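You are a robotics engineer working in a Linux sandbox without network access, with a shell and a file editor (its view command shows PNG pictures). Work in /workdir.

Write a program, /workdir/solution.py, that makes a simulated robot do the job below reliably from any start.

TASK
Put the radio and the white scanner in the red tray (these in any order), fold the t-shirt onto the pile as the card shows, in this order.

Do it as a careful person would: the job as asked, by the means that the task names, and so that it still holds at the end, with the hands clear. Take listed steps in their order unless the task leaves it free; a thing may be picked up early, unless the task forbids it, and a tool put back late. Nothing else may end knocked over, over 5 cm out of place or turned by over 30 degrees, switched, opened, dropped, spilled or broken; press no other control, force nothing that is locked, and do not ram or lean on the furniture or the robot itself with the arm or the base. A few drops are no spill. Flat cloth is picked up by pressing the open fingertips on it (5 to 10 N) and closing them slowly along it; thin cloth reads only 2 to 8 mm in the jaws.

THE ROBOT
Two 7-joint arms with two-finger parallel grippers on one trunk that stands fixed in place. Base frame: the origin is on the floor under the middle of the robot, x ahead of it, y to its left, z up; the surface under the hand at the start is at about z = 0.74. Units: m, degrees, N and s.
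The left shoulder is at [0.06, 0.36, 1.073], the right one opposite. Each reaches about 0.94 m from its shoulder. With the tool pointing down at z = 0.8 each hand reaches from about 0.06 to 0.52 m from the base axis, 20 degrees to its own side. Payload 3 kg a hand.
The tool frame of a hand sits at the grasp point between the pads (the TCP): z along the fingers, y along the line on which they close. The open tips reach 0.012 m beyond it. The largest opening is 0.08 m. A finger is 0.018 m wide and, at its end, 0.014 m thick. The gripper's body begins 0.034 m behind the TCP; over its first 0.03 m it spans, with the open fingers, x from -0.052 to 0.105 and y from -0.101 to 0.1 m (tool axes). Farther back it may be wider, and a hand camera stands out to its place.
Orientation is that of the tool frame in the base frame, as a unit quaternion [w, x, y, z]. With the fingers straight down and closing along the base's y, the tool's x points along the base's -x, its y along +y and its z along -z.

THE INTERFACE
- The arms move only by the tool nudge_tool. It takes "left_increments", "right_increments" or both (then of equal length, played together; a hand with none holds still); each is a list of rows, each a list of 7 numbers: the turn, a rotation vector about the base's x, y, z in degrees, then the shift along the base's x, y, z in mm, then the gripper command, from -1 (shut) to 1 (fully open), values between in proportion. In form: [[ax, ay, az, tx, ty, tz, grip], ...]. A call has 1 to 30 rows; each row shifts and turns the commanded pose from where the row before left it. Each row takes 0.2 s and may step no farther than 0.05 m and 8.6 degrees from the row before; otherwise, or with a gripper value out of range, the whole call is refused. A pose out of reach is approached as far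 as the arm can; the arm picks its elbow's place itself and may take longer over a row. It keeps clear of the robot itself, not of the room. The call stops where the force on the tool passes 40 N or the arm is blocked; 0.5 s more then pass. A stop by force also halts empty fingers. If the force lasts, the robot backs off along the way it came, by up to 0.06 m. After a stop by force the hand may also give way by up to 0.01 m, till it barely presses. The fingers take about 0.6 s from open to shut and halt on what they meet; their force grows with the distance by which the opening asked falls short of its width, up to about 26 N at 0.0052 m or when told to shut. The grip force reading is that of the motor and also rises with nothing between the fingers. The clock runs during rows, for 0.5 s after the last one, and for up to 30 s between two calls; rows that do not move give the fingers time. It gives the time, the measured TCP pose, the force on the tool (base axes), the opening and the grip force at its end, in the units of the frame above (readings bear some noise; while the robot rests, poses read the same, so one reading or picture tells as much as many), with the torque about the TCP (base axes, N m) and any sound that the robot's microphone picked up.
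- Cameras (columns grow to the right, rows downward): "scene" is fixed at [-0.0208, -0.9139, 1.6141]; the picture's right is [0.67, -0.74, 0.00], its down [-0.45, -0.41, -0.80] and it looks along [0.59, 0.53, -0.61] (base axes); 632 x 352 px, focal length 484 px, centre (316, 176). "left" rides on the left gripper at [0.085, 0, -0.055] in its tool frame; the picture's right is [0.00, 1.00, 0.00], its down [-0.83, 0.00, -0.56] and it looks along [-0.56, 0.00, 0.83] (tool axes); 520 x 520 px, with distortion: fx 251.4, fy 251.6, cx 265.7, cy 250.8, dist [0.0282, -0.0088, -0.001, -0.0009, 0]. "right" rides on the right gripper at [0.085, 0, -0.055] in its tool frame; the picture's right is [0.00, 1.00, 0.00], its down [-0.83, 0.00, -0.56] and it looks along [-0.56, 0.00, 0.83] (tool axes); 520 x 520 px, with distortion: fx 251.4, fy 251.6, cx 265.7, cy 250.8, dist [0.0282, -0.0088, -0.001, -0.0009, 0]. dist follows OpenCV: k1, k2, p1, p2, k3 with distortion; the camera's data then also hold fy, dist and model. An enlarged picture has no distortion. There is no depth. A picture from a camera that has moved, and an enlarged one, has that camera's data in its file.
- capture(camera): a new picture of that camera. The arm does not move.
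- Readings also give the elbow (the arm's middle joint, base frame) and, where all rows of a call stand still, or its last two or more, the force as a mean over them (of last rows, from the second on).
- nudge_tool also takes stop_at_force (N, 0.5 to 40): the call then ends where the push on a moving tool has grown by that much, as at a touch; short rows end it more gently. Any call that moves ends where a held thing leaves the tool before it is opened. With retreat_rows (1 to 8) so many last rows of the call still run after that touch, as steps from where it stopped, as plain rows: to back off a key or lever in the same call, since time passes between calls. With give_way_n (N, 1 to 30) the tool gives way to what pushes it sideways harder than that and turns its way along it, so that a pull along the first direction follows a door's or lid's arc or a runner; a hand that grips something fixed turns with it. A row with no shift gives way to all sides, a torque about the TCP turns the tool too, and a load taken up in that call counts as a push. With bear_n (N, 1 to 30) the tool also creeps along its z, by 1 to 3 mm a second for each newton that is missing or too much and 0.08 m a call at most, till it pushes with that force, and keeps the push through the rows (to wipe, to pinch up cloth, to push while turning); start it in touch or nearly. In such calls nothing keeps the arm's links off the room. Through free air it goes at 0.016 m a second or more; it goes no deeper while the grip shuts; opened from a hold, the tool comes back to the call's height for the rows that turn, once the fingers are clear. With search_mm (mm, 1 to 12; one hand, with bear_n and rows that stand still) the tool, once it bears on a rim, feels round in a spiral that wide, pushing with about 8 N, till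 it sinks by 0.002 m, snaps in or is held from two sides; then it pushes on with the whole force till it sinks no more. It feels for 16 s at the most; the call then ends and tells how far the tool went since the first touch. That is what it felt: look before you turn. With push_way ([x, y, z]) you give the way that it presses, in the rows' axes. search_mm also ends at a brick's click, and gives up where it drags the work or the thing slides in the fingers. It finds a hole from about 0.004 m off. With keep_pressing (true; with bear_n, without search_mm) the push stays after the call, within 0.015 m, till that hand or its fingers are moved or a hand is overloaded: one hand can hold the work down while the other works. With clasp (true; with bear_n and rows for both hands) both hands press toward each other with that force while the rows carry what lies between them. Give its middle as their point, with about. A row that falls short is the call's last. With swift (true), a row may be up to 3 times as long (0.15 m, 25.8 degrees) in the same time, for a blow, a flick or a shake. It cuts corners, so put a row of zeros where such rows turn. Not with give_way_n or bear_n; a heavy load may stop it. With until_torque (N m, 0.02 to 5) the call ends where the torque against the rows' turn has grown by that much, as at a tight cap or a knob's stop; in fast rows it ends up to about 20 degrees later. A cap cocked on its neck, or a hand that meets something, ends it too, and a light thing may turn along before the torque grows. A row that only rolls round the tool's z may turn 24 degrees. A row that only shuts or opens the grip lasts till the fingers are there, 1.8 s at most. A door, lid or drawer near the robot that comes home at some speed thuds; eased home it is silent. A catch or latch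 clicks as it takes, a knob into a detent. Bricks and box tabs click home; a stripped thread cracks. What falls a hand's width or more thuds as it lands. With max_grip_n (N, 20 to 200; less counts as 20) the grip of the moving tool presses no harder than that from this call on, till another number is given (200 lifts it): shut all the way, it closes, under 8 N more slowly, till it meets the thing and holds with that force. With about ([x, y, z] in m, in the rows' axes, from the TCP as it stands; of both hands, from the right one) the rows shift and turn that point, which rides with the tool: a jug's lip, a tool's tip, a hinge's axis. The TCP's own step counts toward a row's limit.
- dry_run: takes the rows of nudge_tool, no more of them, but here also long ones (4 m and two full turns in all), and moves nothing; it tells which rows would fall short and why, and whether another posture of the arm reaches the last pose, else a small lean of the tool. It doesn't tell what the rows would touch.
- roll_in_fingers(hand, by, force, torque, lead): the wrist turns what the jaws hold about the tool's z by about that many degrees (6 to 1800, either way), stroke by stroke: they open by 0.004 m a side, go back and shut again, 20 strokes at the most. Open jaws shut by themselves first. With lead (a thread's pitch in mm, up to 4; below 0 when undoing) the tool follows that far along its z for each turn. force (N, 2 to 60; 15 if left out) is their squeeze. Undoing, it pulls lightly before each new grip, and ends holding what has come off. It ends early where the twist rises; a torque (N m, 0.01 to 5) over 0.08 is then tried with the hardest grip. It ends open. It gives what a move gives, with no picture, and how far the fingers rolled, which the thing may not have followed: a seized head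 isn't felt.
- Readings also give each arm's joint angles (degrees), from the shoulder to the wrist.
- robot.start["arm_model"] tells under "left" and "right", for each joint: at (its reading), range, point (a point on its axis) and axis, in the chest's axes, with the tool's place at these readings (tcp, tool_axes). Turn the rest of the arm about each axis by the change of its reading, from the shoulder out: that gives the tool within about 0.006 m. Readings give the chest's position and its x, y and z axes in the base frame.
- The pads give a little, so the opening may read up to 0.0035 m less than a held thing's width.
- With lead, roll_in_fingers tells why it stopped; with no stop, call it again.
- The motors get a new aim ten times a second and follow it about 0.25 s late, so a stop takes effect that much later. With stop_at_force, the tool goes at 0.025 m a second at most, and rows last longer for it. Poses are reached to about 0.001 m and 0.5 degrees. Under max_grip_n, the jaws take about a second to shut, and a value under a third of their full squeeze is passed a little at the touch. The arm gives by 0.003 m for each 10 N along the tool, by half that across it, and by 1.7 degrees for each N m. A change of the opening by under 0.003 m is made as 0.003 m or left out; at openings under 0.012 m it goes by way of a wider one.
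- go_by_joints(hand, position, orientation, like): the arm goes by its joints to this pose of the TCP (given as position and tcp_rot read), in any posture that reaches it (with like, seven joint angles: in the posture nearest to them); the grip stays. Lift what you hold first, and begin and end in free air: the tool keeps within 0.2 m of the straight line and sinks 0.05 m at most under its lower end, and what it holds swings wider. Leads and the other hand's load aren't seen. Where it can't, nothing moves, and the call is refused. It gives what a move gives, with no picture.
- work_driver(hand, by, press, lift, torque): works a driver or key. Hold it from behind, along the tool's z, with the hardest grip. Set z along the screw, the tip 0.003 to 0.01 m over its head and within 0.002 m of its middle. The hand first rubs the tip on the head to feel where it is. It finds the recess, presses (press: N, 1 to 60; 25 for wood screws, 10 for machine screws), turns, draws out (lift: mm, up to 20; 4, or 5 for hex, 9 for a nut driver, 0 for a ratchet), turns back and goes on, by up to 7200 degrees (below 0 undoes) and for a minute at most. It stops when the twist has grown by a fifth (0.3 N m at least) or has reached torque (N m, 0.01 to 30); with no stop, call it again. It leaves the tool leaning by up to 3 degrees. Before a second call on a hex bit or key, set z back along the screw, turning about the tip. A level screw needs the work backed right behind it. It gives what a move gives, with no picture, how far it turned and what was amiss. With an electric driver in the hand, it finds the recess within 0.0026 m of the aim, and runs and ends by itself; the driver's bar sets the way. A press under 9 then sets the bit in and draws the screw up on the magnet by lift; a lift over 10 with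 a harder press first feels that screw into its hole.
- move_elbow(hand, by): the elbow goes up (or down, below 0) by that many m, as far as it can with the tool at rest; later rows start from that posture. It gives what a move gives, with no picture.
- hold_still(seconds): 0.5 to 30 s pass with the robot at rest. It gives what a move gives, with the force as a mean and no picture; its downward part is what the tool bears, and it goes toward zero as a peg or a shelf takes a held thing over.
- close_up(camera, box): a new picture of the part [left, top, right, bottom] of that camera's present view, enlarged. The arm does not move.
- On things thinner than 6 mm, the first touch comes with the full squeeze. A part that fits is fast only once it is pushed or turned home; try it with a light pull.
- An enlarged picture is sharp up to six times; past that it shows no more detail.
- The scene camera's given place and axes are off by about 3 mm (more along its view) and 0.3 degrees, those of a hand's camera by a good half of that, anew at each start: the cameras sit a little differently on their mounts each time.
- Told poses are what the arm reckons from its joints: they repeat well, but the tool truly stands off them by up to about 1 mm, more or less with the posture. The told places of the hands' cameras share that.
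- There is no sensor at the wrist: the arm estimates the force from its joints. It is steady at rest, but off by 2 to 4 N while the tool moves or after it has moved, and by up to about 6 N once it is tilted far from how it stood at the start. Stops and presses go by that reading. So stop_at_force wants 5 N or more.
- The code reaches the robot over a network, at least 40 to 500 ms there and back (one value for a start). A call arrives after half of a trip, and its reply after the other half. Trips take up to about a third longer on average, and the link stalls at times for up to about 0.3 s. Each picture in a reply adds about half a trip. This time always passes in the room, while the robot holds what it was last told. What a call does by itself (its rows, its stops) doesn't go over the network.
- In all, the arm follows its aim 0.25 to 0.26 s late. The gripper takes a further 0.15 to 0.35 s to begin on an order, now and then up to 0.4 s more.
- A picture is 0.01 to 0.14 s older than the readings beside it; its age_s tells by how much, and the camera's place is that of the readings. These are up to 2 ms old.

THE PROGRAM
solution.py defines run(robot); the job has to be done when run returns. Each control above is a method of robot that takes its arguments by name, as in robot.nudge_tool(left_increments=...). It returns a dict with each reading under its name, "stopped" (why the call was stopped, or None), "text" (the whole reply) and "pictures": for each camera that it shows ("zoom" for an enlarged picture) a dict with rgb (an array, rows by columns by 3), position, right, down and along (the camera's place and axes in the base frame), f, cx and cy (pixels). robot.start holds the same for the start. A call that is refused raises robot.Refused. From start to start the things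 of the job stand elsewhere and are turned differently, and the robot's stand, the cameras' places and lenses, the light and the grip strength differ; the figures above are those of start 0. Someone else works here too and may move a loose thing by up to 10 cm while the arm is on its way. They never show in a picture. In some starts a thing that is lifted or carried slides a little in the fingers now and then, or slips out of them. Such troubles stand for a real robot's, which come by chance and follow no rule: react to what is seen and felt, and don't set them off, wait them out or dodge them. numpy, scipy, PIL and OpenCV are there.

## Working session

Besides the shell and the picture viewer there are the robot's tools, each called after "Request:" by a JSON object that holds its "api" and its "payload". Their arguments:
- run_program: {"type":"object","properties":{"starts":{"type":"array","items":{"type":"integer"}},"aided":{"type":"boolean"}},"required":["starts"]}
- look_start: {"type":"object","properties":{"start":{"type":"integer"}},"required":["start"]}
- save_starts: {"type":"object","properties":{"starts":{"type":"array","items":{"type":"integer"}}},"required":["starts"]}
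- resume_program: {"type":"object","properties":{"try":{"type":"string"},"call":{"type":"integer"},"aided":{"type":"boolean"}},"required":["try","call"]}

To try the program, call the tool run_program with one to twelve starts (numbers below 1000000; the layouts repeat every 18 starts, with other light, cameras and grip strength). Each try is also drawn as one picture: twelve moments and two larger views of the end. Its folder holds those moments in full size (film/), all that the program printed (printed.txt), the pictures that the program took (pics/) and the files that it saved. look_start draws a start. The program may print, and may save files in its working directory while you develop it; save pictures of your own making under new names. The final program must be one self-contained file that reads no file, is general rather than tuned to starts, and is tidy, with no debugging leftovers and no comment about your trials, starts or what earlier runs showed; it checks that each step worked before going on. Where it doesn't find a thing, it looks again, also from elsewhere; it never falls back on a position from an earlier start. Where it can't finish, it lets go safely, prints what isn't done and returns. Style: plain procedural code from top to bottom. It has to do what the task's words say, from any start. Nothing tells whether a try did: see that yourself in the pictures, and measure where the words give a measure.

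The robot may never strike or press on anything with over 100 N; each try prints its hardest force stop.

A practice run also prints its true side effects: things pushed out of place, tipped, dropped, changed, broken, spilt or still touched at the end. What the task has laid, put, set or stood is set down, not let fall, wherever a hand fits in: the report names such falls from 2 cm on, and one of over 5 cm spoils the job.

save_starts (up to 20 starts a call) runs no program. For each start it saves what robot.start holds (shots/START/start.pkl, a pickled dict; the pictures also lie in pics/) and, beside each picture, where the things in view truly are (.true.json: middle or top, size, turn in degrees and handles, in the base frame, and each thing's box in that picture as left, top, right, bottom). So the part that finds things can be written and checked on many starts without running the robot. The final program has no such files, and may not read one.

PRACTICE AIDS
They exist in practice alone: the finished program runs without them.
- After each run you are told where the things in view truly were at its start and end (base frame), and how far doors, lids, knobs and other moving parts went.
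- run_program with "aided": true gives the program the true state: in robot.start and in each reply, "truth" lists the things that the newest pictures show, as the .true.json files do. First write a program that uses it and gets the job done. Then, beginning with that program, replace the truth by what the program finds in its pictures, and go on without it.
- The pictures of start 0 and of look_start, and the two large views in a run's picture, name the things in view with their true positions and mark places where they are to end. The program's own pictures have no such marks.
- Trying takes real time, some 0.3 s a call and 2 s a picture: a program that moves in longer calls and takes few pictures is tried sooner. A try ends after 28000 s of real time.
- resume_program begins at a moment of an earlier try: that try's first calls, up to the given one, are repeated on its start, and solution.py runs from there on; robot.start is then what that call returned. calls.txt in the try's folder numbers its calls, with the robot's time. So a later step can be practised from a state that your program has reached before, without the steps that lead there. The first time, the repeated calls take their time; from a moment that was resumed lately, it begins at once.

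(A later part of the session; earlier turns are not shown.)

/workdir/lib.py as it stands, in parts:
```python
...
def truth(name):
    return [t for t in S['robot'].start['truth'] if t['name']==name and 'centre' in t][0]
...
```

```bash
cd /workdir; python3 - <<'E'
import json
for k in (252,256,261,266):
    T=[json.loads(l) for l in open(f'runs/018_start{k}/truth.txt')]
    for n,t in T:
        if 'pile' in t['name'] or 'folded' in t['name'] or 'shirt' in t['name']:
            if n>100 or n<38: print(k,n,{a:b for a,b in t.items() if a!='box'})
E
```

```text
252 3 {'name': 'blue t-shirt', 'centre': [0.598, -0.207, 0.762], 'corners': [[0.381, -0.167, 0.742], [0.523, -0.384, 0.751], [0.829, -0.184, 0.752], [0.706, 0.075, 0.745]], 'top_z': 0.852, 'own_corners': [[0.565, -0.284, 0.743], [0.381, -0.167, 0.742], [0.73, 0.066, 0.748], [0.513, -0.348, 0.741]], 'lies_open': 0.37, 'neck': [0.802, -0.241, 0.742]}
252 3 {'name': 'folded blue t-shirt', 'centre': [0.499, -0.624, 0.769], 'size': [0.286, 0.372, 0.02], 'yaw': -90.0, 'tilt': 0, 'foot_top_z': [0.76, 0.779]}
252 3 {'name': 'folded blue t-shirt', 'centre': [0.516, -0.621, 0.749], 'size': [0.286, 0.372, 0.02], 'yaw': -93.0, 'tilt': 0, 'foot_top_z': [0.736, 0.762]}
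252 5 {'name': 'blue t-shirt', 'centre': [0.598, -0.207, 0.762], 'corners': [[0.381, -0.167, 0.742], [0.523, -0.384, 0.751], [0.829, -0.184, 0.752], [0.706, 0.075, 0.745]], 'top_z': 0.852, 'own_corners': [[0.565, -0.284, 0.743], [0.381, -0.167, 0.742], [0.73, 0.066, 0.748], [0.513, -0.348, 0.741]], 'lies_open': 0.37, 'neck': [0.802, -0.241, 0.742]}
252 5 {'name': 'folded blue t-shirt', 'centre': [0.499, -0.624, 0.769], 'size': [0.286, 0.372, 0.02], 'yaw': -90.0, 'tilt': 0, 'foot_top_z': [0.76, 0.779]}
252 5 {'name': 'folded blue t-shirt', 'centre': [0.516, -0.621, 0.749], 'size': [0.286, 0.372, 0.02], 'yaw': -93.0, 'tilt': 0, 'foot_top_z': [0.736, 0.762]}
252 7 {'name': 'blue t-shirt', 'centre': [0.598, -0.207, 0.762], 'corners': [[0.381, -0.167, 0.742], [0.523, -0.384, 0.751], [0.829, -0.184, 0.752], [0.706, 0.075, 0.745]], 'top_z': 0.852, 'own_corners': [[0.565, -0.284, 0.743], [0.381, -0.167, 0.742], [0.73, 0.066, 0.748], [0.513, -0.348, 0.741]], 'lies_open': 0.37, 'neck': [0.802, -0.241, 0.742]}
252 7 {'name': 'folded blue t-shirt', 'centre': [0.499, -0.624, 0.769], 'size': [0.286, 0.372, 0.02], 'yaw': -90.0, 'tilt': 0, 'foot_top_z': [0.76, 0.779]}
252 7 {'name': 'folded blue t-shirt', 'centre': [0.516, -0.621, 0.749], 'size': [0.286, 0.372, 0.02], 'yaw': -93.0, 'tilt': 0, 'foot_top_z': [0.736, 0.762]}
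252 9 {'name': 'blue t-shirt', 'centre': [0.598, -0.207, 0.762], 'corners': [[0.381, -0.167, 0.742], [0.523, -0.384, 0.751], [0.829, -0.184, 0.752], [0.706, 0.075, 0.745]], 'top_z': 0.852, 'own_corners': [[0.565, -0.284, 0.743], [0.381, -0.167, 0.742], [0.73, 0.066, 0.748], [0.513, -0.348, 0.741]], 'lies_open': 0.37, 'neck': [0.802, -0.241, 0.742]}
252 9 {'name': 'folded blue t-shirt', 'centre': [0.499, -0.624, 0.769], 'size': [0.286, 0.372, 0.02], 'yaw': -90.0, 'tilt': 0, 'foot_top_z': [0.76, 0.779]}
252 9 {'name': 'folded blue t-shirt', 'centre': [0.516, -0.621, 0.749], 'size': [0.286, 0.372, 0.02], 'yaw': -93.0, 'tilt': 0, 'foot_top_z': [0.736, 0.762]}
252 18 {'name': 'blue t-shirt', 'centre': [0.598, -0.207, 0.762], 'corners': [[0.381, -0.167, 0.742], [0.523, -0.384, 0.751], [0.829, -0.184, 0.752], [0.706, 0.075, 0.745]], 'top_z': 0.852, 'own_corners': [[0.565, -0.284, 0.743], [0.381, -0.167, 0.742], [0.73, 0.066, 0.748], [0.513, -0.348, 0.741]], 'lies_open': 0.37, 'neck': [0.802, -0.241, 0.742]}
252 18 {'name': 'folded blue t-shirt', 'centre': [0.499, -0.624, 0.769], 'size': [0.286, 0.372, 0.02], 'yaw': -90.0, 'tilt': 0, 'foot_top_z': [0.76, 0.779]}
252 18 {'name': 'folded blue t-shirt', 'centre': [0.516, -0.621, 0.749], 'size': [0.286, 0.372, 0.02], 'yaw': -93.0, 'tilt': 0, 'foot_top_z': [0.736, 0.762]}
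252 20 {'name': 'blue t-shirt', 'centre': [0.598, -0.207, 0.762], 'corners': [[0.381, -0.167, 0.742], [0.523, -0.384, 0.751], [0.829, -0.184, 0.752], [0.706, 0.075, 0.745]], 'top_z': 0.852, 'own_corners': [[0.565, -0.284, 0.743], [0.381, -0.167, 0.742], [0.73, 0.066, 0.748], [0.513, -0.348, 0.741]], 'lies_open': 0.37, 'neck': [0.802, -0.241, 0.742]}
252 20 {'name': 'folded blue t-shirt', 'centre': [0.499, -0.624, 0.769], 'size': [0.286, 0.372, 0.02], 'yaw': -90.0, 'tilt': 0, 'foot_top_z': [0.76, 0.779]}
252 20 {'name': 'folded blue t-shirt', 'centre': [0.516, -0.621, 0.749], 'size': [0.286, 0.372, 0.02], 'yaw': -93.0, 'tilt': 0, 'foot_top_z': [0.736, 0.762]}
252 22 {'name': 'blue t-shirt', 'centre': [0.598, -0.207, 0.762], 'corners': [[0.381, -0.167, 0.742], [0.523, -0.384, 0.751], [0.829, -0.184, 0.752], [0.706, 0.075, 0.745]], 'top_z': 0.852, 'own_corners': [[0.565, -0.284, 0.743], [0.381, -0.167, 0.742], [0.73, 0.066, 0.748], [0.513, -0.348, 0.741]], 'lies_open': 0.37, 'neck': [0.802, -0.241, 0.742]}
252 22 {'name': 'folded blue t-shirt', 'centre': [0.499, -0.624, 0.769], 'size': [0.286, 0.372, 0.02], 'yaw': -90.0, 'tilt': 0, 'foot_top_z': [0.76, 0.779]}
252 22 {'name': 'folded blue t-shirt', 'centre': [0.516, -0.621, 0.749], 'size': [0.286, 0.372, 0.02], 'yaw': -93.0, 'tilt': 0, 'foot_top_z': [0.736, 0.762]}
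252 24 {'name': 'blue t-shirt', 'centre': [0.598, -0.207, 0.762], 'corners': [[0.381, -0.167, 0.742], [0.523, -0.384, 0.751], [0.829, -0.184, 0.752], [0.706, 0.075, 0.745]], 'top_z': 0.852, 'own_corners': [[0.565, -0.284, 0.743], [0.381, -0.167, 0.742], [0.73, 0.066, 0.748], [0.513, -0.348, 0.741]], 'lies_open': 0.37, 'neck': [0.802, -0.241, 0.742]}
252 24 {'name': 'folded blue t-shirt', 'centre': [0.499, -0.624, 0.769], 'size': [0.286, 0.372, 0.02], 'yaw': -90.0, 'tilt': 0, 'foot_top_z': [0.76, 0.779]}
252 24 {'name': 'folded blue t-shirt', 'centre': [0.516, -0.621, 0.749], 'size': [0.286, 0.372, 0.02], 'yaw': -93.0, 'tilt': 0, 'foot_top_z': [0.736, 0.762]}
252 33 {'name': 'blue t-shirt', 'centre': [0.598, -0.207, 0.762], 'corners': [[0.381, -0.167, 0.742], [0.523, -0.384, 0.751], [0.829, -0.184, 0.752], [0.706, 0.075, 0.745]], 'top_z': 0.852, 'own_corners': [[0.565, -0.284, 0.743], [0.381, -0.167, 0.742], [0.73, 0.066, 0.748], [0.513, -0.348, 0.741]], 'lies_open': 0.37, 'neck': [0.802, -0.241, 0.742]}
252 33 {'name': 'folded blue t-shirt', 'centre': [0.499, -0.624, 0.769], 'size': [0.286, 0.372, 0.02], 'yaw': -90.0, 'tilt': 0, 'foot_top_z': [0.76, 0.779]}
252 33 {'name': 'folded blue t-shirt', 'centre': [0.516, -0.621, 0.749], 'size': [0.286, 0.372, 0.02], 'yaw': -93.0, 'tilt': 0, 'foot_top_z': [0.736, 0.762]}
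252 36 {'name': 'blue t-shirt', 'centre': [0.598, -0.207, 0.762], 'corners': [[0.381, -0.167, 0.742], [0.523, -0.384, 0.751], [0.829, -0.184, 0.752], [0.706, 0.075, 0.745]], 'top_z': 0.852, 'own_corners': [[0.565, -0.284, 0.743], [0.381, -0.167, 0.742], [0.73, 0.066, 0.748], [0.513, -0.348, 0.741]], 'lies_open': 0.37, 'neck': [0.802, -0.241, 0.742]}
252 103 {'name': 'blue t-shirt', 'centre': [0.48, -0.355, 0.792], 'corners': [[0.318, -0.216, 0.786], [0.323, -0.487, 0.789], [0.651, -0.494, 0.781], [0.64, -0.215, 0.804]], 'top_z': 0.814, 'own_corners': [[0.618, -0.251, 0.793], [0.618, -0.47, 0.782], [0.573, -0.444, 0.799], [0.564, -0.252, 0.797]], 'lies_open': 0.31, 'neck': [0.662, -0.359, 0.781]}
252 117 {'name': 'blue t-shirt', 'centre': [0.483, -0.43, 0.791], 'corners': [[0.324, -0.288, 0.787], [0.326, -0.562, 0.79], [0.654, -0.569, 0.778], [0.646, -0.292, 0.804]], 'top_z': 0.813, 'own_corners': [[0.623, -0.328, 0.793], [0.623, -0.546, 0.783], [0.576, -0.52, 0.799], [0.568, -0.329, 0.797]], 'lies_open': 0.31, 'neck': [0.667, -0.436, 0.781]}
256 3 {'name': 'blue t-shirt', 'centre': [0.581, -0.14, 0.762], 'corners': [[0.36, -0.129, 0.742], [0.53, -0.325, 0.751], [0.807, -0.086, 0.752], [0.651, 0.155, 0.745]], 'top_z': 0.852, 'own_corners': [[0.559, -0.22, 0.743], [0.36, -0.129, 0.742], [0.675, 0.149, 0.748], [0.516, -0.291, 0.741]], 'lies_open': 0.37, 'neck': [0.788, -0.145, 0.742]}
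256 3 {'name': 'folded blue t-shirt', 'centre': [0.429, -0.507, 0.769], 'size': [0.286, 0.372, 0.02], 'yaw': -88.0, 'tilt': 0, 'foot_top_z': [0.76, 0.779]}
256 3 {'name': 'folded blue t-shirt', 'centre': [0.446, -0.502, 0.749], 'size': [0.286, 0.372, 0.02], 'yaw': -91.0, 'tilt': 0, 'foot_top_z': [0.736, 0.762]}
256 5 {'name': 'blue t-shirt', 'centre': [0.581, -0.14, 0.762], 'corners': [[0.36, -0.129, 0.742], [0.53, -0.325, 0.751], [0.807, -0.086, 0.752], [0.651, 0.155, 0.745]], 'top_z': 0.852, 'own_corners': [[0.559, -0.22, 0.743], [0.36, -0.129, 0.742], [0.675, 0.149, 0.748], [0.516, -0.291, 0.741]], 'lies_open': 0.37, 'neck': [0.788, -0.145, 0.742]}
256 5 {'name': 'folded blue t-shirt', 'centre': [0.429, -0.507, 0.769], 'size': [0.286, 0.372, 0.02], 'yaw': -88.0, 'tilt': 0, 'foot_top_z': [0.76, 0.779]}
256 5 {'name': 'folded blue t-shirt', 'centre': [0.446, -0.502, 0.749], 'size': [0.286, 0.372, 0.02], 'yaw': -91.0, 'tilt': 0, 'foot_top_z': [0.736, 0.762]}
256 7 {'name': 'blue t-shirt', 'centre': [0.581, -0.14, 0.762], 'corners': [[0.36, -0.129, 0.742], [0.53, -0.325, 0.751], [0.807, -0.086, 0.752], [0.651, 0.155, 0.745]], 'top_z': 0.852, 'own_corners': [[0.559, -0.22, 0.743], [0.36, -0.129, 0.742], [0.675, 0.149, 0.748], [0.516, -0.291, 0.741]], 'lies_open': 0.37, 'neck': [0.788, -0.145, 0.742]}
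256 7 {'name': 'folded blue t-shirt', 'centre': [0.429, -0.507, 0.769], 'size': [0.286, 0.372, 0.02], 'yaw': -88.0, 'tilt': 0, 'foot_top_z': [0.76, 0.779]}
256 7 {'name': 'folded blue t-shirt', 'centre': [0.446, -0.502, 0.749], 'size': [0.286, 0.372, 0.02], 'yaw': -91.0, 'tilt': 0, 'foot_top_z': [0.736, 0.762]}
256 9 {'name': 'blue t-shirt', 'centre': [0.581, -0.14, 0.762], 'corners': [[0.36, -0.129, 0.742], [0.53, -0.325, 0.751], [0.807, -0.086, 0.752], [0.651, 0.155, 0.745]], 'top_z': 0.852, 'own_corners': [[0.559, -0.22, 0.743], [0.36, -0.129, 0.742], [0.675, 0.149, 0.748], [0.516, -0.291, 0.741]], 'lies_open': 0.37, 'neck': [0.788, -0.145, 0.742]}
256 9 {'name': 'folded blue t-shirt', 'centre': [0.429, -0.507, 0.769], 'size': [0.286, 0.372, 0.02], 'yaw': -88.0, 'tilt': 0, 'foot_top_z': [0.76, 0.779]}
256 9 {'name': 'folded blue t-shirt', 'centre': [0.446, -0.502, 0.749], 'size': [0.286, 0.372, 0.02], 'yaw': -91.0, 'tilt': 0, 'foot_top_z': [0.736, 0.762]}
256 18 {'name': 'blue t-shirt', 'centre': [0.581, -0.14, 0.762], 'corners': [[0.36, -0.129, 0.742], [0.53, -0.325, 0.751], [0.807, -0.086, 0.752], [0.651, 0.155, 0.745]], 'top_z': 0.852, 'own_corners': [[0.559, -0.22, 0.743], [0.36, -0.129, 0.742], [0.675, 0.149, 0.748], [0.516, -0.291, 0.741]], 'lies_open': 0.37, 'neck': [0.788, -0.145, 0.742]}
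256 18 {'name': 'folded blue t-shirt', 'centre': [0.429, -0.507, 0.769], 'size': [0.286, 0.372, 0.02], 'yaw': -88.0, 'tilt': 0, 'foot_top_z': [0.76, 0.779]}
256 18 {'name': 'folded blue t-shirt', 'centre': [0.446, -0.502, 0.749], 'size': [0.286, 0.372, 0.02], 'yaw': -91.0, 'tilt': 0, 'foot_top_z': [0.736, 0.762]}
256 20 {'name': 'blue t-shirt', 'centre': [0.581, -0.14, 0.762], 'corners': [[0.36, -0.129, 0.742], [0.53, -0.325, 0.751], [0.807, -0.086, 0.752], [0.651, 0.155, 0.745]], 'top_z': 0.852, 'own_corners': [[0.559, -0.22, 0.743], [0.36, -0.129, 0.742], [0.675, 0.149, 0.748], [0.516, -0.291, 0.741]], 'lies_open': 0.37, 'neck': [0.788, -0.145, 0.742]}
256 20 {'name': 'folded blue t-shirt', 'centre': [0.429, -0.507, 0.769], 'size': [0.286, 0.372, 0.02], 'yaw': -88.0, 'tilt': 0, 'foot_top_z': [0.76, 0.779]}
256 20 {'name': 'folded blue t-shirt', 'centre': [0.446, -0.502, 0.749], 'size': [0.286, 0.372, 0.02], 'yaw': -91.0, 'tilt': 0, 'foot_top_z': [0.736, 0.762]}
256 22 {'name': 'blue t-shirt', 'centre': [0.581, -0.14, 0.762], 'corners': [[0.36, -0.129, 0.742], [0.53, -0.325, 0.751], [0.807, -0.086, 0.752], [0.651, 0.155, 0.745]], 'top_z': 0.852, 'own_corners': [[0.559, -0.22, 0.743], [0.36, -0.129, 0.742], [0.675, 0.149, 0.748], [0.516, -0.291, 0.741]], 'lies_open': 0.37, 'neck': [0.788, -0.145, 0.742]}
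256 22 {'name': 'folded blue t-shirt', 'centre': [0.429, -0.507, 0.769], 'size': [0.286, 0.372, 0.02], 'yaw': -88.0, 'tilt': 0, 'foot_top_z': [0.76, 0.779]}
256 22 {'name': 'folded blue t-shirt', 'centre': [0.446, -0.502, 0.749], 'size': [0.286, 0.372, 0.02], 'yaw': -91.0, 'tilt': 0, 'foot_top_z': [0.736, 0.762]}
256 24 {'name': 'blue t-shirt', 'centre': [0.581, -0.14, 0.762], 'corners': [[0.36, -0.129, 0.742], [0.53, -0.325, 0.751], [0.807, -0.086, 0.752], [0.651, 0.155, 0.745]], 'top_z': 0.852, 'own_corners': [[0.559, -0.22, 0.743], [0.36, -0.129, 0.742], [0.675, 0.149, 0.748], [0.516, -0.291, 0.741]], 'lies_open': 0.37, 'neck': [0.788, -0.145, 0.742]}
256 24 {'name': 'folded blue t-shirt', 'centre': [0.429, -0.507, 0.769], 'size': [0.286, 0.372, 0.02], 'yaw': -88.0, 'tilt': 0, 'foot_top_z': [0.76, 0.779]}
256 24 {'name': 'folded blue t-shirt', 'centre': [0.446, -0.502, 0.749], 'size': [0.286, 0.372, 0.02], 'yaw': -91.0, 'tilt': 0, 'foot_top_z': [0.736, 0.762]}
256 33 {'name': 'blue t-shirt', 'centre': [0.581, -0.14, 0.762], 'corners': [[0.36, -0.129, 0.742], [0.53, -0.325, 0.751], [0.807, -0.086, 0.752], [0.651, 0.155, 0.745]], 'top_z': 0.852, 'own_corners': [[0.559, -0.22, 0.743], [0.36, -0.129, 0.742], [0.675, 0.149, 0.748], [0.516, -0.291, 0.741]], 'lies_open': 0.37, 'neck': [0.788, -0.145, 0.742]}
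256 33 {'name': 'folded blue t-shirt', 'centre': [0.429, -0.507, 0.769], 'size': [0.286, 0.372, 0.02], 'yaw': -88.0, 'tilt': 0, 'foot_top_z': [0.76, 0.779]}
256 33 {'name': 'folded blue t-shirt', 'centre': [0.446, -0.502, 0.749], 'size': [0.286, 0.372, 0.02], 'yaw': -91.0, 'tilt': 0, 'foot_top_z': [0.736, 0.762]}
256 36 {'name': 'blue t-shirt', 'centre': [0.581, -0.14, 0.762], 'corners': [[0.36, -0.129, 0.742], [0.53, -0.325, 0.751], [0.807, -0.086, 0.752], [0.651, 0.155, 0.745]], 'top_z': 0.852, 'own_corners': [[0.559, -0.22, 0.743], [0.36, -0.129, 0.742], [0.675, 0.149, 0.748], [0.516, -0.291, 0.741]], 'lies_open': 0.37, 'neck': [0.788, -0.145, 0.742]}
256 108 {'name': 'blue t-shirt', 'centre': [0.393, -0.372, 0.792], 'corners': [[0.228, -0.244, 0.797], [0.242, -0.51, 0.796], [0.563, -0.507, 0.783], [0.551, -0.226, 0.787]], 'top_z': 0.812, 'own_corners': [[0.527, -0.299, 0.789], [0.541, -0.48, 0.783], [0.469, -0.455, 0.798], [0.48, -0.296, 0.797]], 'lies_open': 0.29, 'neck': [0.573, -0.372, 0.781]}
256 122 {'name': 'blue t-shirt', 'centre': [0.395, -0.459, 0.791], 'corners': [[0.232, -0.328, 0.798], [0.244, -0.596, 0.798], [0.565, -0.594, 0.778], [0.555, -0.313, 0.788]], 'top_z': 0.812, 'own_corners': [[0.531, -0.386, 0.789], [0.544, -0.568, 0.782], [0.472, -0.542, 0.798], [0.483, -0.383, 0.797]], 'lies_open': 0.3, 'neck': [0.576, -0.459, 0.781]}
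256 122 {'name': 'folded blue t-shirt', 'centre': [0.428, -0.442, 0.769], 'size': [0.286, 0.372, 0.02], 'yaw': -89.0, 'tilt': 0, 'foot_top_z': [0.76, 0.779]}
256 122 {'name': 'folded blue t-shirt', 'centre': [0.442, -0.426, 0.749], 'size': [0.286, 0.372, 0.02], 'yaw': -90.0, 'tilt': 0, 'foot_top_z': [0.736, 0.762]}
261 3 {'name': 'blue t-shirt', 'centre': [0.489, -0.215, 0.762], 'corners': [[0.272, -0.177, 0.742], [0.416, -0.393, 0.751], [0.72, -0.19, 0.752], [0.594, 0.068, 0.745]], 'top_z': 0.852, 'own_corners': [[0.457, -0.292, 0.743], [0.272, -0.177, 0.742], [0.618, 0.059, 0.748], [0.406, -0.357, 0.741]], 'lies_open': 0.37, 'neck': [0.694, -0.246, 0.742]}
261 3 {'name': 'folded blue t-shirt', 'centre': [0.449, -0.623, 0.769], 'size': [0.286, 0.372, 0.02], 'yaw': -82.0, 'tilt': 0, 'foot_top_z': [0.76, 0.779]}
261 3 {'name': 'folded blue t-shirt', 'centre': [0.463, -0.609, 0.749], 'size': [0.286, 0.372, 0.02], 'yaw': -85.0, 'tilt': 0, 'foot_top_z': [0.736, 0.762]}
< truncated 255 characters >18, 0.059, 0.748], [0.406, -0.357, 0.741]], 'lies_open': 0.37, 'neck': [0.694, -0.246, 0.742]}
261 5 {'name': 'folded blue t-shirt', 'centre': [0.449, -0.623, 0.769], 'size': [0.286, 0.372, 0.02], 'yaw': -82.0, 'tilt': 0, 'foot_top_z': [0.76, 0.779]}
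261 5 {'name': 'folded blue t-shirt', 'centre': [0.463, -0.609, 0.749], 'size': [0.286, 0.372, 0.02], 'yaw': -85.0, 'tilt': 0, 'foot_top_z': [0.736, 0.762]}
261 7 {'name': 'blue t-shirt', 'centre': [0.489, -0.215, 0.762], 'corners': [[0.272, -0.177, 0.742], [0.416, -0.393, 0.751], [0.72, -0.19, 0.752], [0.594, 0.068, 0.745]], 'top_z': 0.852, 'own_corners': [[0.457, -0.292, 0.743], [0.272, -0.177, 0.742], [0.618, 0.059, 0.748], [0.406, -0.357, 0.741]], 'lies_open': 0.37, 'neck': [0.694, -0.246, 0.742]}
261 7 {'name': 'folded blue t-shirt', 'centre': [0.449, -0.623, 0.769], 'size': [0.286, 0.372, 0.02], 'yaw': -82.0, 'tilt': 0, 'foot_top_z': [0.76, 0.779]}
261 7 {'name': 'folded blue t-shirt', 'centre': [0.463, -0.609, 0.749], 'size': [0.286, 0.372, 0.02], 'yaw': -85.0, 'tilt': 0, 'foot_top_z': [0.736, 0.762]}
261 9 {'name': 'blue t-shirt', 'centre': [0.489, -0.215, 0.762], 'corners': [[0.272, -0.177, 0.742], [0.416, -0.393, 0.751], [0.72, -0.19, 0.752], [0.594, 0.068, 0.745]], 'top_z': 0.852, 'own_corners': [[0.457, -0.292, 0.743], [0.272, -0.177, 0.742], [0.618, 0.059, 0.748], [0.406, -0.357, 0.741]], 'lies_open': 0.37, 'neck': [0.694, -0.246, 0.742]}
261 9 {'name': 'folded blue t-shirt', 'centre': [0.449, -0.623, 0.769], 'size': [0.286, 0.372, 0.02], 'yaw': -82.0, 'tilt': 0, 'foot_top_z': [0.76, 0.779]}
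261 9 {'name': 'folded blue t-shirt', 'centre': [0.463, -0.609, 0.749], 'size': [0.286, 0.372, 0.02], 'yaw': -85.0, 'tilt': 0, 'foot_top_z': [0.736, 0.762]}
261 18 {'name': 'blue t-shirt', 'centre': [0.489, -0.215, 0.762], 'corners': [[0.272, -0.177, 0.742], [0.416, -0.393, 0.751], [0.72, -0.19, 0.752], [0.594, 0.068, 0.745]], 'top_z': 0.852, 'own_corners': [[0.457, -0.292, 0.743], [0.272, -0.177, 0.742], [0.618, 0.059, 0.748], [0.406, -0.357, 0.741]], 'lies_open': 0.37, 'neck': [0.694, -0.246, 0.742]}
261 18 {'name': 'folded blue t-shirt', 'centre': [0.449, -0.623, 0.769], 'size': [0.286, 0.372, 0.02], 'yaw': -82.0, 'tilt': 0, 'foot_top_z': [0.76, 0.779]}
261 18 {'name': 'folded blue t-shirt', 'centre': [0.463, -0.609, 0.749], 'size': [0.286, 0.372, 0.02], 'yaw': -85.0, 'tilt': 0, 'foot_top_z': [0.736, 0.762]}
261 20 {'name': 'blue t-shirt', 'centre': [0.489, -0.215, 0.762], 'corners': [[0.272, -0.177, 0.742], [0.416, -0.393, 0.751], [0.72, -0.19, 0.752], [0.594, 0.068, 0.745]], 'top_z': 0.852, 'own_corners': [[0.457, -0.292, 0.743], [0.272, -0.177, 0.742], [0.618, 0.059, 0.748], [0.406, -0.357, 0.741]], 'lies_open': 0.37, 'neck': [0.694, -0.246, 0.742]}
261 20 {'name': 'folded blue t-shirt', 'centre': [0.449, -0.623, 0.769], 'size': [0.286, 0.372, 0.02], 'yaw': -82.0, 'tilt': 0, 'foot_top_z': [0.76, 0.779]}
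261 20 {'name': 'folded blue t-shirt', 'centre': [0.463, -0.609, 0.749], 'size': [0.286, 0.372, 0.02], 'yaw': -85.0, 'tilt': 0, 'foot_top_z': [0.736, 0.762]}
261 22 {'name': 'blue t-shirt', 'centre': [0.489, -0.215, 0.762], 'corners': [[0.272, -0.177, 0.742], [0.416, -0.393, 0.751], [0.72, -0.19, 0.752], [0.594, 0.068, 0.745]], 'top_z': 0.852, 'own_corners': [[0.457, -0.292, 0.743], [0.272, -0.177, 0.742], [0.618, 0.059, 0.748], [0.406, -0.357, 0.741]], 'lies_open': 0.37, 'neck': [0.694, -0.246, 0.742]}
261 22 {'name': 'folded blue t-shirt', 'centre': [0.449, -0.623, 0.769], 'size': [0.286, 0.372, 0.02], 'yaw': -82.0, 'tilt': 0, 'foot_top_z': [0.76, 0.779]}
261 22 {'name': 'folded blue t-shirt', 'centre': [0.463, -0.609, 0.749], 'size': [0.286, 0.372, 0.02], 'yaw': -85.0, 'tilt': 0, 'foot_top_z': [0.736, 0.762]}
261 24 {'name': 'blue t-shirt', 'centre': [0.489, -0.215, 0.762], 'corners': [[0.272, -0.177, 0.742], [0.416, -0.393, 0.751], [0.72, -0.19, 0.752], [0.594, 0.068, 0.745]], 'top_z': 0.852, 'own_corners': [[0.457, -0.292, 0.743], [0.272, -0.177, 0.742], [0.618, 0.059, 0.748], [0.406, -0.357, 0.741]], 'lies_open': 0.37, 'neck': [0.694, -0.246, 0.742]}
261 24 {'name': 'folded blue t-shirt', 'centre': [0.449, -0.623, 0.769], 'size': [0.286, 0.372, 0.02], 'yaw': -82.0, 'tilt': 0, 'foot_top_z': [0.76, 0.779]}
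261 24 {'name': 'folded blue t-shirt', 'centre': [0.463, -0.609, 0.749], 'size': [0.286, 0.372, 0.02], 'yaw': -85.0, 'tilt': 0, 'foot_top_z': [0.736, 0.762]}
261 33 {'name': 'blue t-shirt', 'centre': [0.489, -0.215, 0.762], 'corners': [[0.272, -0.177, 0.742], [0.416, -0.393, 0.751], [0.72, -0.19, 0.752], [0.594, 0.068, 0.745]], 'top_z': 0.852, 'own_corners': [[0.457, -0.292, 0.743], [0.272, -0.177, 0.742], [0.618, 0.059, 0.748], [0.406, -0.357, 0.741]], 'lies_open': 0.37, 'neck': [0.694, -0.246, 0.742]}
261 33 {'name': 'folded blue t-shirt', 'centre': [0.449, -0.623, 0.769], 'size': [0.286, 0.372, 0.02], 'yaw': -82.0, 'tilt': 0, 'foot_top_z': [0.76, 0.779]}
261 33 {'name': 'folded blue t-shirt', 'centre': [0.463, -0.609, 0.749], 'size': [0.286, 0.372, 0.02], 'yaw': -85.0, 'tilt': 0, 'foot_top_z': [0.736, 0.762]}
261 36 {'name': 'blue t-shirt', 'centre': [0.489, -0.215, 0.762], 'corners': [[0.272, -0.177, 0.742], [0.416, -0.393, 0.751], [0.72, -0.19, 0.752], [0.594, 0.068, 0.745]], 'top_z': 0.852, 'own_corners': [[0.457, -0.292, 0.743], [0.272, -0.177, 0.742], [0.618, 0.059, 0.748], [0.406, -0.357, 0.741]], 'lies_open': 0.37, 'neck': [0.694, -0.246, 0.742]}
261 107 {'name': 'blue t-shirt', 'centre': [0.403, -0.366, 0.793], 'corners': [[0.241, -0.235, 0.792], [0.257, -0.5, 0.805], [0.564, -0.512, 0.791], [0.552, -0.221, 0.795]], 'top_z': 0.82, 'own_corners': [[0.523, -0.288, 0.785], [0.564, -0.512, 0.791], [0.493, -0.441, 0.789], [0.461, -0.272, 0.807]], 'lies_open': 0.3, 'neck': [0.583, -0.368, 0.781]}
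261 121 {'name': 'blue t-shirt', 'centre': [0.407, -0.451, 0.792], 'corners': [[0.242, -0.322, 0.793], [0.264, -0.591, 0.804], [0.571, -0.592, 0.775], [0.553, -0.303, 0.794]], 'top_z': 0.82, 'own_corners': [[0.526, -0.37, 0.785], [0.571, -0.592, 0.775], [0.498, -0.524, 0.788], [0.463, -0.356, 0.807]], 'lies_open': 0.29, 'neck': [0.588, -0.449, 0.781]}
261 121 {'name': 'folded blue t-shirt', 'centre': [0.441, -0.434, 0.769], 'size': [0.286, 0.372, 0.02], 'yaw': -88.0, 'tilt': 0, 'foot_top_z': [0.76, 0.779]}
266 3 {'name': 'blue t-shirt', 'centre': [0.527, -0.193, 0.762], 'corners': [[0.312, -0.144, 0.742], [0.445, -0.367, 0.751], [0.76, -0.18, 0.752], [0.647, 0.084, 0.745]], 'top_z': 0.852, 'own_corners': [[0.492, -0.268, 0.743], [0.312, -0.144, 0.742], [0.671, 0.074, 0.748], [0.437, -0.331, 0.741]], 'lies_open': 0.37, 'neck': [0.731, -0.235, 0.742]}
266 3 {'name': 'folded blue t-shirt', 'centre': [0.454, -0.533, 0.769], 'size': [0.286, 0.372, 0.02], 'yaw': -90.0, 'tilt': 0, 'foot_top_z': [0.76, 0.779]}
266 3 {'name': 'folded blue t-shirt', 'centre': [0.471, -0.53, 0.749], 'size': [0.286, 0.372, 0.02], 'yaw': -93.0, 'tilt': 0, 'foot_top_z': [0.736, 0.762]}
266 5 {'name': 'blue t-shirt', 'centre': [0.527, -0.193, 0.762], 'corners': [[0.312, -0.144, 0.742], [0.445, -0.367, 0.751], [0.76, -0.18, 0.752], [0.647, 0.084, 0.745]], 'top_z': 0.852, 'own_corners': [[0.492, -0.268, 0.743], [0.312, -0.144, 0.742], [0.671, 0.074, 0.748], [0.437, -0.331, 0.741]], 'lies_open': 0.37, 'neck': [0.731, -0.235, 0.742]}
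266 5 {'name': 'folded blue t-shirt', 'centre': [0.454, -0.533, 0.769], 'size': [0.286, 0.372, 0.02], 'yaw': -90.0, 'tilt': 0, 'foot_top_z': [0.76, 0.779]}
266 5 {'name': 'folded blue t-shirt', 'centre': [0.471, -0.53, 0.749], 'size': [0.286, 0.372, 0.02], 'yaw': -93.0, 'tilt': 0, 'foot_top_z': [0.736, 0.762]}
266 7 {'name': 'blue t-shirt', 'centre': [0.527, -0.193, 0.762], 'corners': [[0.312, -0.144, 0.742], [0.445, -0.367, 0.751], [0.76, -0.18, 0.752], [0.647, 0.084, 0.745]], 'top_z': 0.852, 'own_corners': [[0.492, -0.268, 0.743], [0.312, -0.144, 0.742], [0.671, 0.074, 0.748], [0.437, -0.331, 0.741]], 'lies_open': 0.37, 'neck': [0.731, -0.235, 0.742]}
266 7 {'name': 'folded blue t-shirt', 'centre': [0.454, -0.533, 0.769], 'size': [0.286, 0.372, 0.02], 'yaw': -90.0, 'tilt': 0, 'foot_top_z': [0.76, 0.779]}
266 7 {'name': 'folded blue t-shirt', 'centre': [0.471, -0.53, 0.749], 'size': [0.286, 0.372, 0.02], 'yaw': -93.0, 'tilt': 0, 'foot_top_z': [0.736, 0.762]}
266 9 {'name': 'blue t-shirt', 'centre': [0.527, -0.193, 0.762], 'corners': [[0.312, -0.144, 0.742], [0.445, -0.367, 0.751], [0.76, -0.18, 0.752], [0.647, 0.084, 0.745]], 'top_z': 0.852, 'own_corners': [[0.492, -0.268, 0.743], [0.312, -0.144, 0.742], [0.671, 0.074, 0.748], [0.437, -0.331, 0.741]], 'lies_open': 0.37, 'neck': [0.731, -0.235, 0.742]}
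266 9 {'name': 'folded blue t-shirt', 'centre': [0.454, -0.533, 0.769], 'size': [0.286, 0.372, 0.02], 'yaw': -90.0, 'tilt': 0, 'foot_top_z': [0.76, 0.779]}
266 9 {'name': 'folded blue t-shirt', 'centre': [0.471, -0.53, 0.749], 'size': [0.286, 0.372, 0.02], 'yaw': -93.0, 'tilt': 0, 'foot_top_z': [0.736, 0.762]}
266 17 {'name': 'blue t-shirt', 'centre': [0.527, -0.193, 0.762], 'corners': [[0.312, -0.144, 0.742], [0.445, -0.367, 0.751], [0.76, -0.18, 0.752], [0.647, 0.084, 0.745]], 'top_z': 0.852, 'own_corners': [[0.492, -0.268, 0.743], [0.312, -0.144, 0.742], [0.671, 0.074, 0.748], [0.437, -0.331, 0.741]], 'lies_open': 0.37, 'neck': [0.731, -0.235, 0.742]}
266 17 {'name': 'folded blue t-shirt', 'centre': [0.454, -0.533, 0.769], 'size': [0.286, 0.372, 0.02], 'yaw': -90.0, 'tilt': 0, 'foot_top_z': [0.76, 0.779]}
266 17 {'name': 'folded blue t-shirt', 'centre': [0.471, -0.53, 0.749], 'size': [0.286, 0.372, 0.02], 'yaw': -93.0, 'tilt': 0, 'foot_top_z': [0.736, 0.762]}
266 19 {'name': 'blue t-shirt', 'centre': [0.527, -0.193, 0.762], 'corners': [[0.312, -0.144, 0.742], [0.445, -0.367, 0.751], [0.76, -0.18, 0.752], [0.647, 0.084, 0.745]], 'top_z': 0.852, 'own_corners': [[0.492, -0.268, 0.743], [0.312, -0.144, 0.742], [0.671, 0.074, 0.748], [0.437, -0.331, 0.741]], 'lies_open': 0.37, 'neck': [0.731, -0.235, 0.742]}
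266 19 {'name': 'folded blue t-shirt', 'centre': [0.454, -0.533, 0.769], 'size': [0.286, 0.372, 0.02], 'yaw': -90.0, 'tilt': 0, 'foot_top_z': [0.76, 0.779]}
266 19 {'name': 'folded blue t-shirt', 'centre': [0.471, -0.53, 0.749], 'size': [0.286, 0.372, 0.02], 'yaw': -93.0, 'tilt': 0, 'foot_top_z': [0.736, 0.762]}
266 21 {'name': 'blue t-shirt', 'centre': [0.527, -0.193, 0.762], 'corners': [[0.312, -0.144, 0.742], [0.445, -0.367, 0.751], [0.76, -0.18, 0.752], [0.647, 0.084, 0.745]], 'top_z': 0.852, 'own_corners': [[0.492, -0.268, 0.743], [0.312, -0.144, 0.742], [0.671, 0.074, 0.748], [0.437, -0.331, 0.741]], 'lies_open': 0.37, 'neck': [0.731, -0.235, 0.742]}
266 21 {'name': 'folded blue t-shirt', 'centre': [0.454, -0.533, 0.769], 'size': [0.286, 0.372, 0.02], 'yaw': -90.0, 'tilt': 0, 'foot_top_z': [0.76, 0.779]}
266 21 {'name': 'folded blue t-shirt', 'centre': [0.471, -0.53, 0.749], 'size': [0.286, 0.372, 0.02], 'yaw': -93.0, 'tilt': 0, 'foot_top_z': [0.736, 0.762]}
266 30 {'name': 'blue t-shirt', 'centre': [0.527, -0.193, 0.762], 'corners': [[0.312, -0.144, 0.742], [0.445, -0.367, 0.751], [0.76, -0.18, 0.752], [0.647, 0.084, 0.745]], 'top_z': 0.852, 'own_corners': [[0.492, -0.268, 0.743], [0.312, -0.144, 0.742], [0.671, 0.074, 0.748], [0.437, -0.331, 0.741]], 'lies_open': 0.37, 'neck': [0.731, -0.235, 0.742]}
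266 30 {'name': 'folded blue t-shirt', 'centre': [0.454, -0.533, 0.769], 'size': [0.286, 0.372, 0.02], 'yaw': -90.0, 'tilt': 0, 'foot_top_z': [0.76, 0.779]}
266 30 {'name': 'folded blue t-shirt', 'centre': [0.471, -0.53, 0.749], 'size': [0.286, 0.372, 0.02], 'yaw': -93.0, 'tilt': 0, 'foot_top_z': [0.736, 0.762]}
266 32 {'name': 'blue t-shirt', 'centre': [0.527, -0.193, 0.762], 'corners': [[0.312, -0.144, 0.742], [0.445, -0.367, 0.751], [0.76, -0.18, 0.752], [0.647, 0.084, 0.745]], 'top_z': 0.852, 'own_corners': [[0.492, -0.268, 0.743], [0.312, -0.144, 0.742], [0.671, 0.074, 0.748], [0.437, -0.331, 0.741]], 'lies_open': 0.37, 'neck': [0.731, -0.235, 0.742]}
266 32 {'name': 'folded blue t-shirt', 'centre': [0.454, -0.533, 0.769], 'size': [0.286, 0.372, 0.02], 'yaw': -90.0, 'tilt': 0, 'foot_top_z': [0.76, 0.779]}
266 32 {'name': 'folded blue t-shirt', 'centre': [0.471, -0.53, 0.749], 'size': [0.286, 0.372, 0.02], 'yaw': -93.0, 'tilt': 0, 'foot_top_z': [0.736, 0.762]}
266 34 {'name': 'blue t-shirt', 'centre': [0.527, -0.193, 0.762], 'corners': [[0.312, -0.144, 0.742], [0.445, -0.367, 0.751], [0.76, -0.18, 0.752], [0.647, 0.084, 0.745]], 'top_z': 0.852, 'own_corners': [[0.492, -0.268, 0.743], [0.312, -0.144, 0.742], [0.671, 0.074, 0.748], [0.437, -0.331, 0.741]], 'lies_open': 0.37, 'neck': [0.731, -0.235, 0.742]}
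266 34 {'name': 'folded blue t-shirt', 'centre': [0.454, -0.533, 0.769], 'size': [0.286, 0.372, 0.02], 'yaw': -90.0, 'tilt': 0, 'foot_top_z': [0.76, 0.779]}
266 34 {'name': 'folded blue t-shirt', 'centre': [0.471, -0.53, 0.749], 'size': [0.286, 0.372, 0.02], 'yaw': -93.0, 'tilt': 0, 'foot_top_z': [0.736, 0.762]}
266 36 {'name': 'blue t-shirt', 'centre': [0.527, -0.193, 0.762], 'corners': [[0.312, -0.144, 0.742], [0.445, -0.367, 0.751], [0.76, -0.18, 0.752], [0.647, 0.084, 0.745]], 'top_z': 0.852, 'own_corners': [[0.492, -0.268, 0.743], [0.312, -0.144, 0.742], [0.671, 0.074, 0.748], [0.437, -0.331, 0.741]], 'lies_open': 0.37, 'neck': [0.731, -0.235, 0.742]}
266 36 {'name': 'folded blue t-shirt', 'centre': [0.454, -0.533, 0.769], 'size': [0.286, 0.372, 0.02], 'yaw': -90.0, 'tilt': 0, 'foot_top_z': [0.76, 0.779]}
266 36 {'name': 'folded blue t-shirt', 'centre': [0.471, -0.53, 0.749], 'size': [0.286, 0.372, 0.02], 'yaw': -93.0, 'tilt': 0, 'foot_top_z': [0.736, 0.762]}
266 104 {'name': 'blue t-shirt', 'centre': [0.579, -0.022, 0.753], 'corners': [[0.449, -0.177, 0.752], [0.698, -0.197, 0.751], [0.719, 0.124, 0.75], [0.449, 0.14, 0.769]], 'top_z': 0.789, 'own_corners': [[0.525, -0.156, 0.749], [0.605, -0.175, 0.743], [0.665, -0.107, 0.749], [0.509, -0.095, 0.749]], 'lies_open': 0.27, 'neck': [0.578, -0.195, 0.742]}
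266 119 {'name': 'blue t-shirt', 'centre': [0.426, -0.388, 0.791], 'corners': [[0.266, -0.246, 0.79], [0.268, -0.525, 0.801], [0.604, -0.523, 0.786], [0.585, -0.227, 0.791]], 'top_z': 0.818, 'own_corners': [[0.567, -0.256, 0.788], [0.566, -0.535, 0.769], [0.526, -0.491, 0.796], [0.518, -0.293, 0.792]], 'lies_open': 0.32, 'neck': [0.612, -0.387, 0.781]}
266 133 {'name': 'blue t-shirt', 'centre': [0.429, -0.47, 0.79], 'corners': [[0.272, -0.323, 0.792], [0.269, -0.606, 0.802], [0.604, -0.608, 0.783], [0.591, -0.313, 0.792]], 'top_z': 0.819, 'own_corners': [[0.573, -0.341, 0.788], [0.562, -0.601, 0.751], [0.527, -0.575, 0.795], [0.523, -0.377, 0.792]], 'lies_open': 0.32, 'neck': [0.615, -0.472, 0.781]}
266 133 {'name': 'folded blue t-shirt', 'centre': [0.454, -0.454, 0.769], 'size': [0.286, 0.372, 0.02], 'yaw': -90.0, 'tilt': 0, 'foot_top_z': [0.76, 0.779]}
266 133 {'name': 'folded blue t-shirt', 'centre': [0.469, -0.448, 0.749], 'size': [0.286, 0.372, 0.02], 'yaw': -90.0, 'tilt': 0, 'foot_top_z': [0.736, 0.762]}
```

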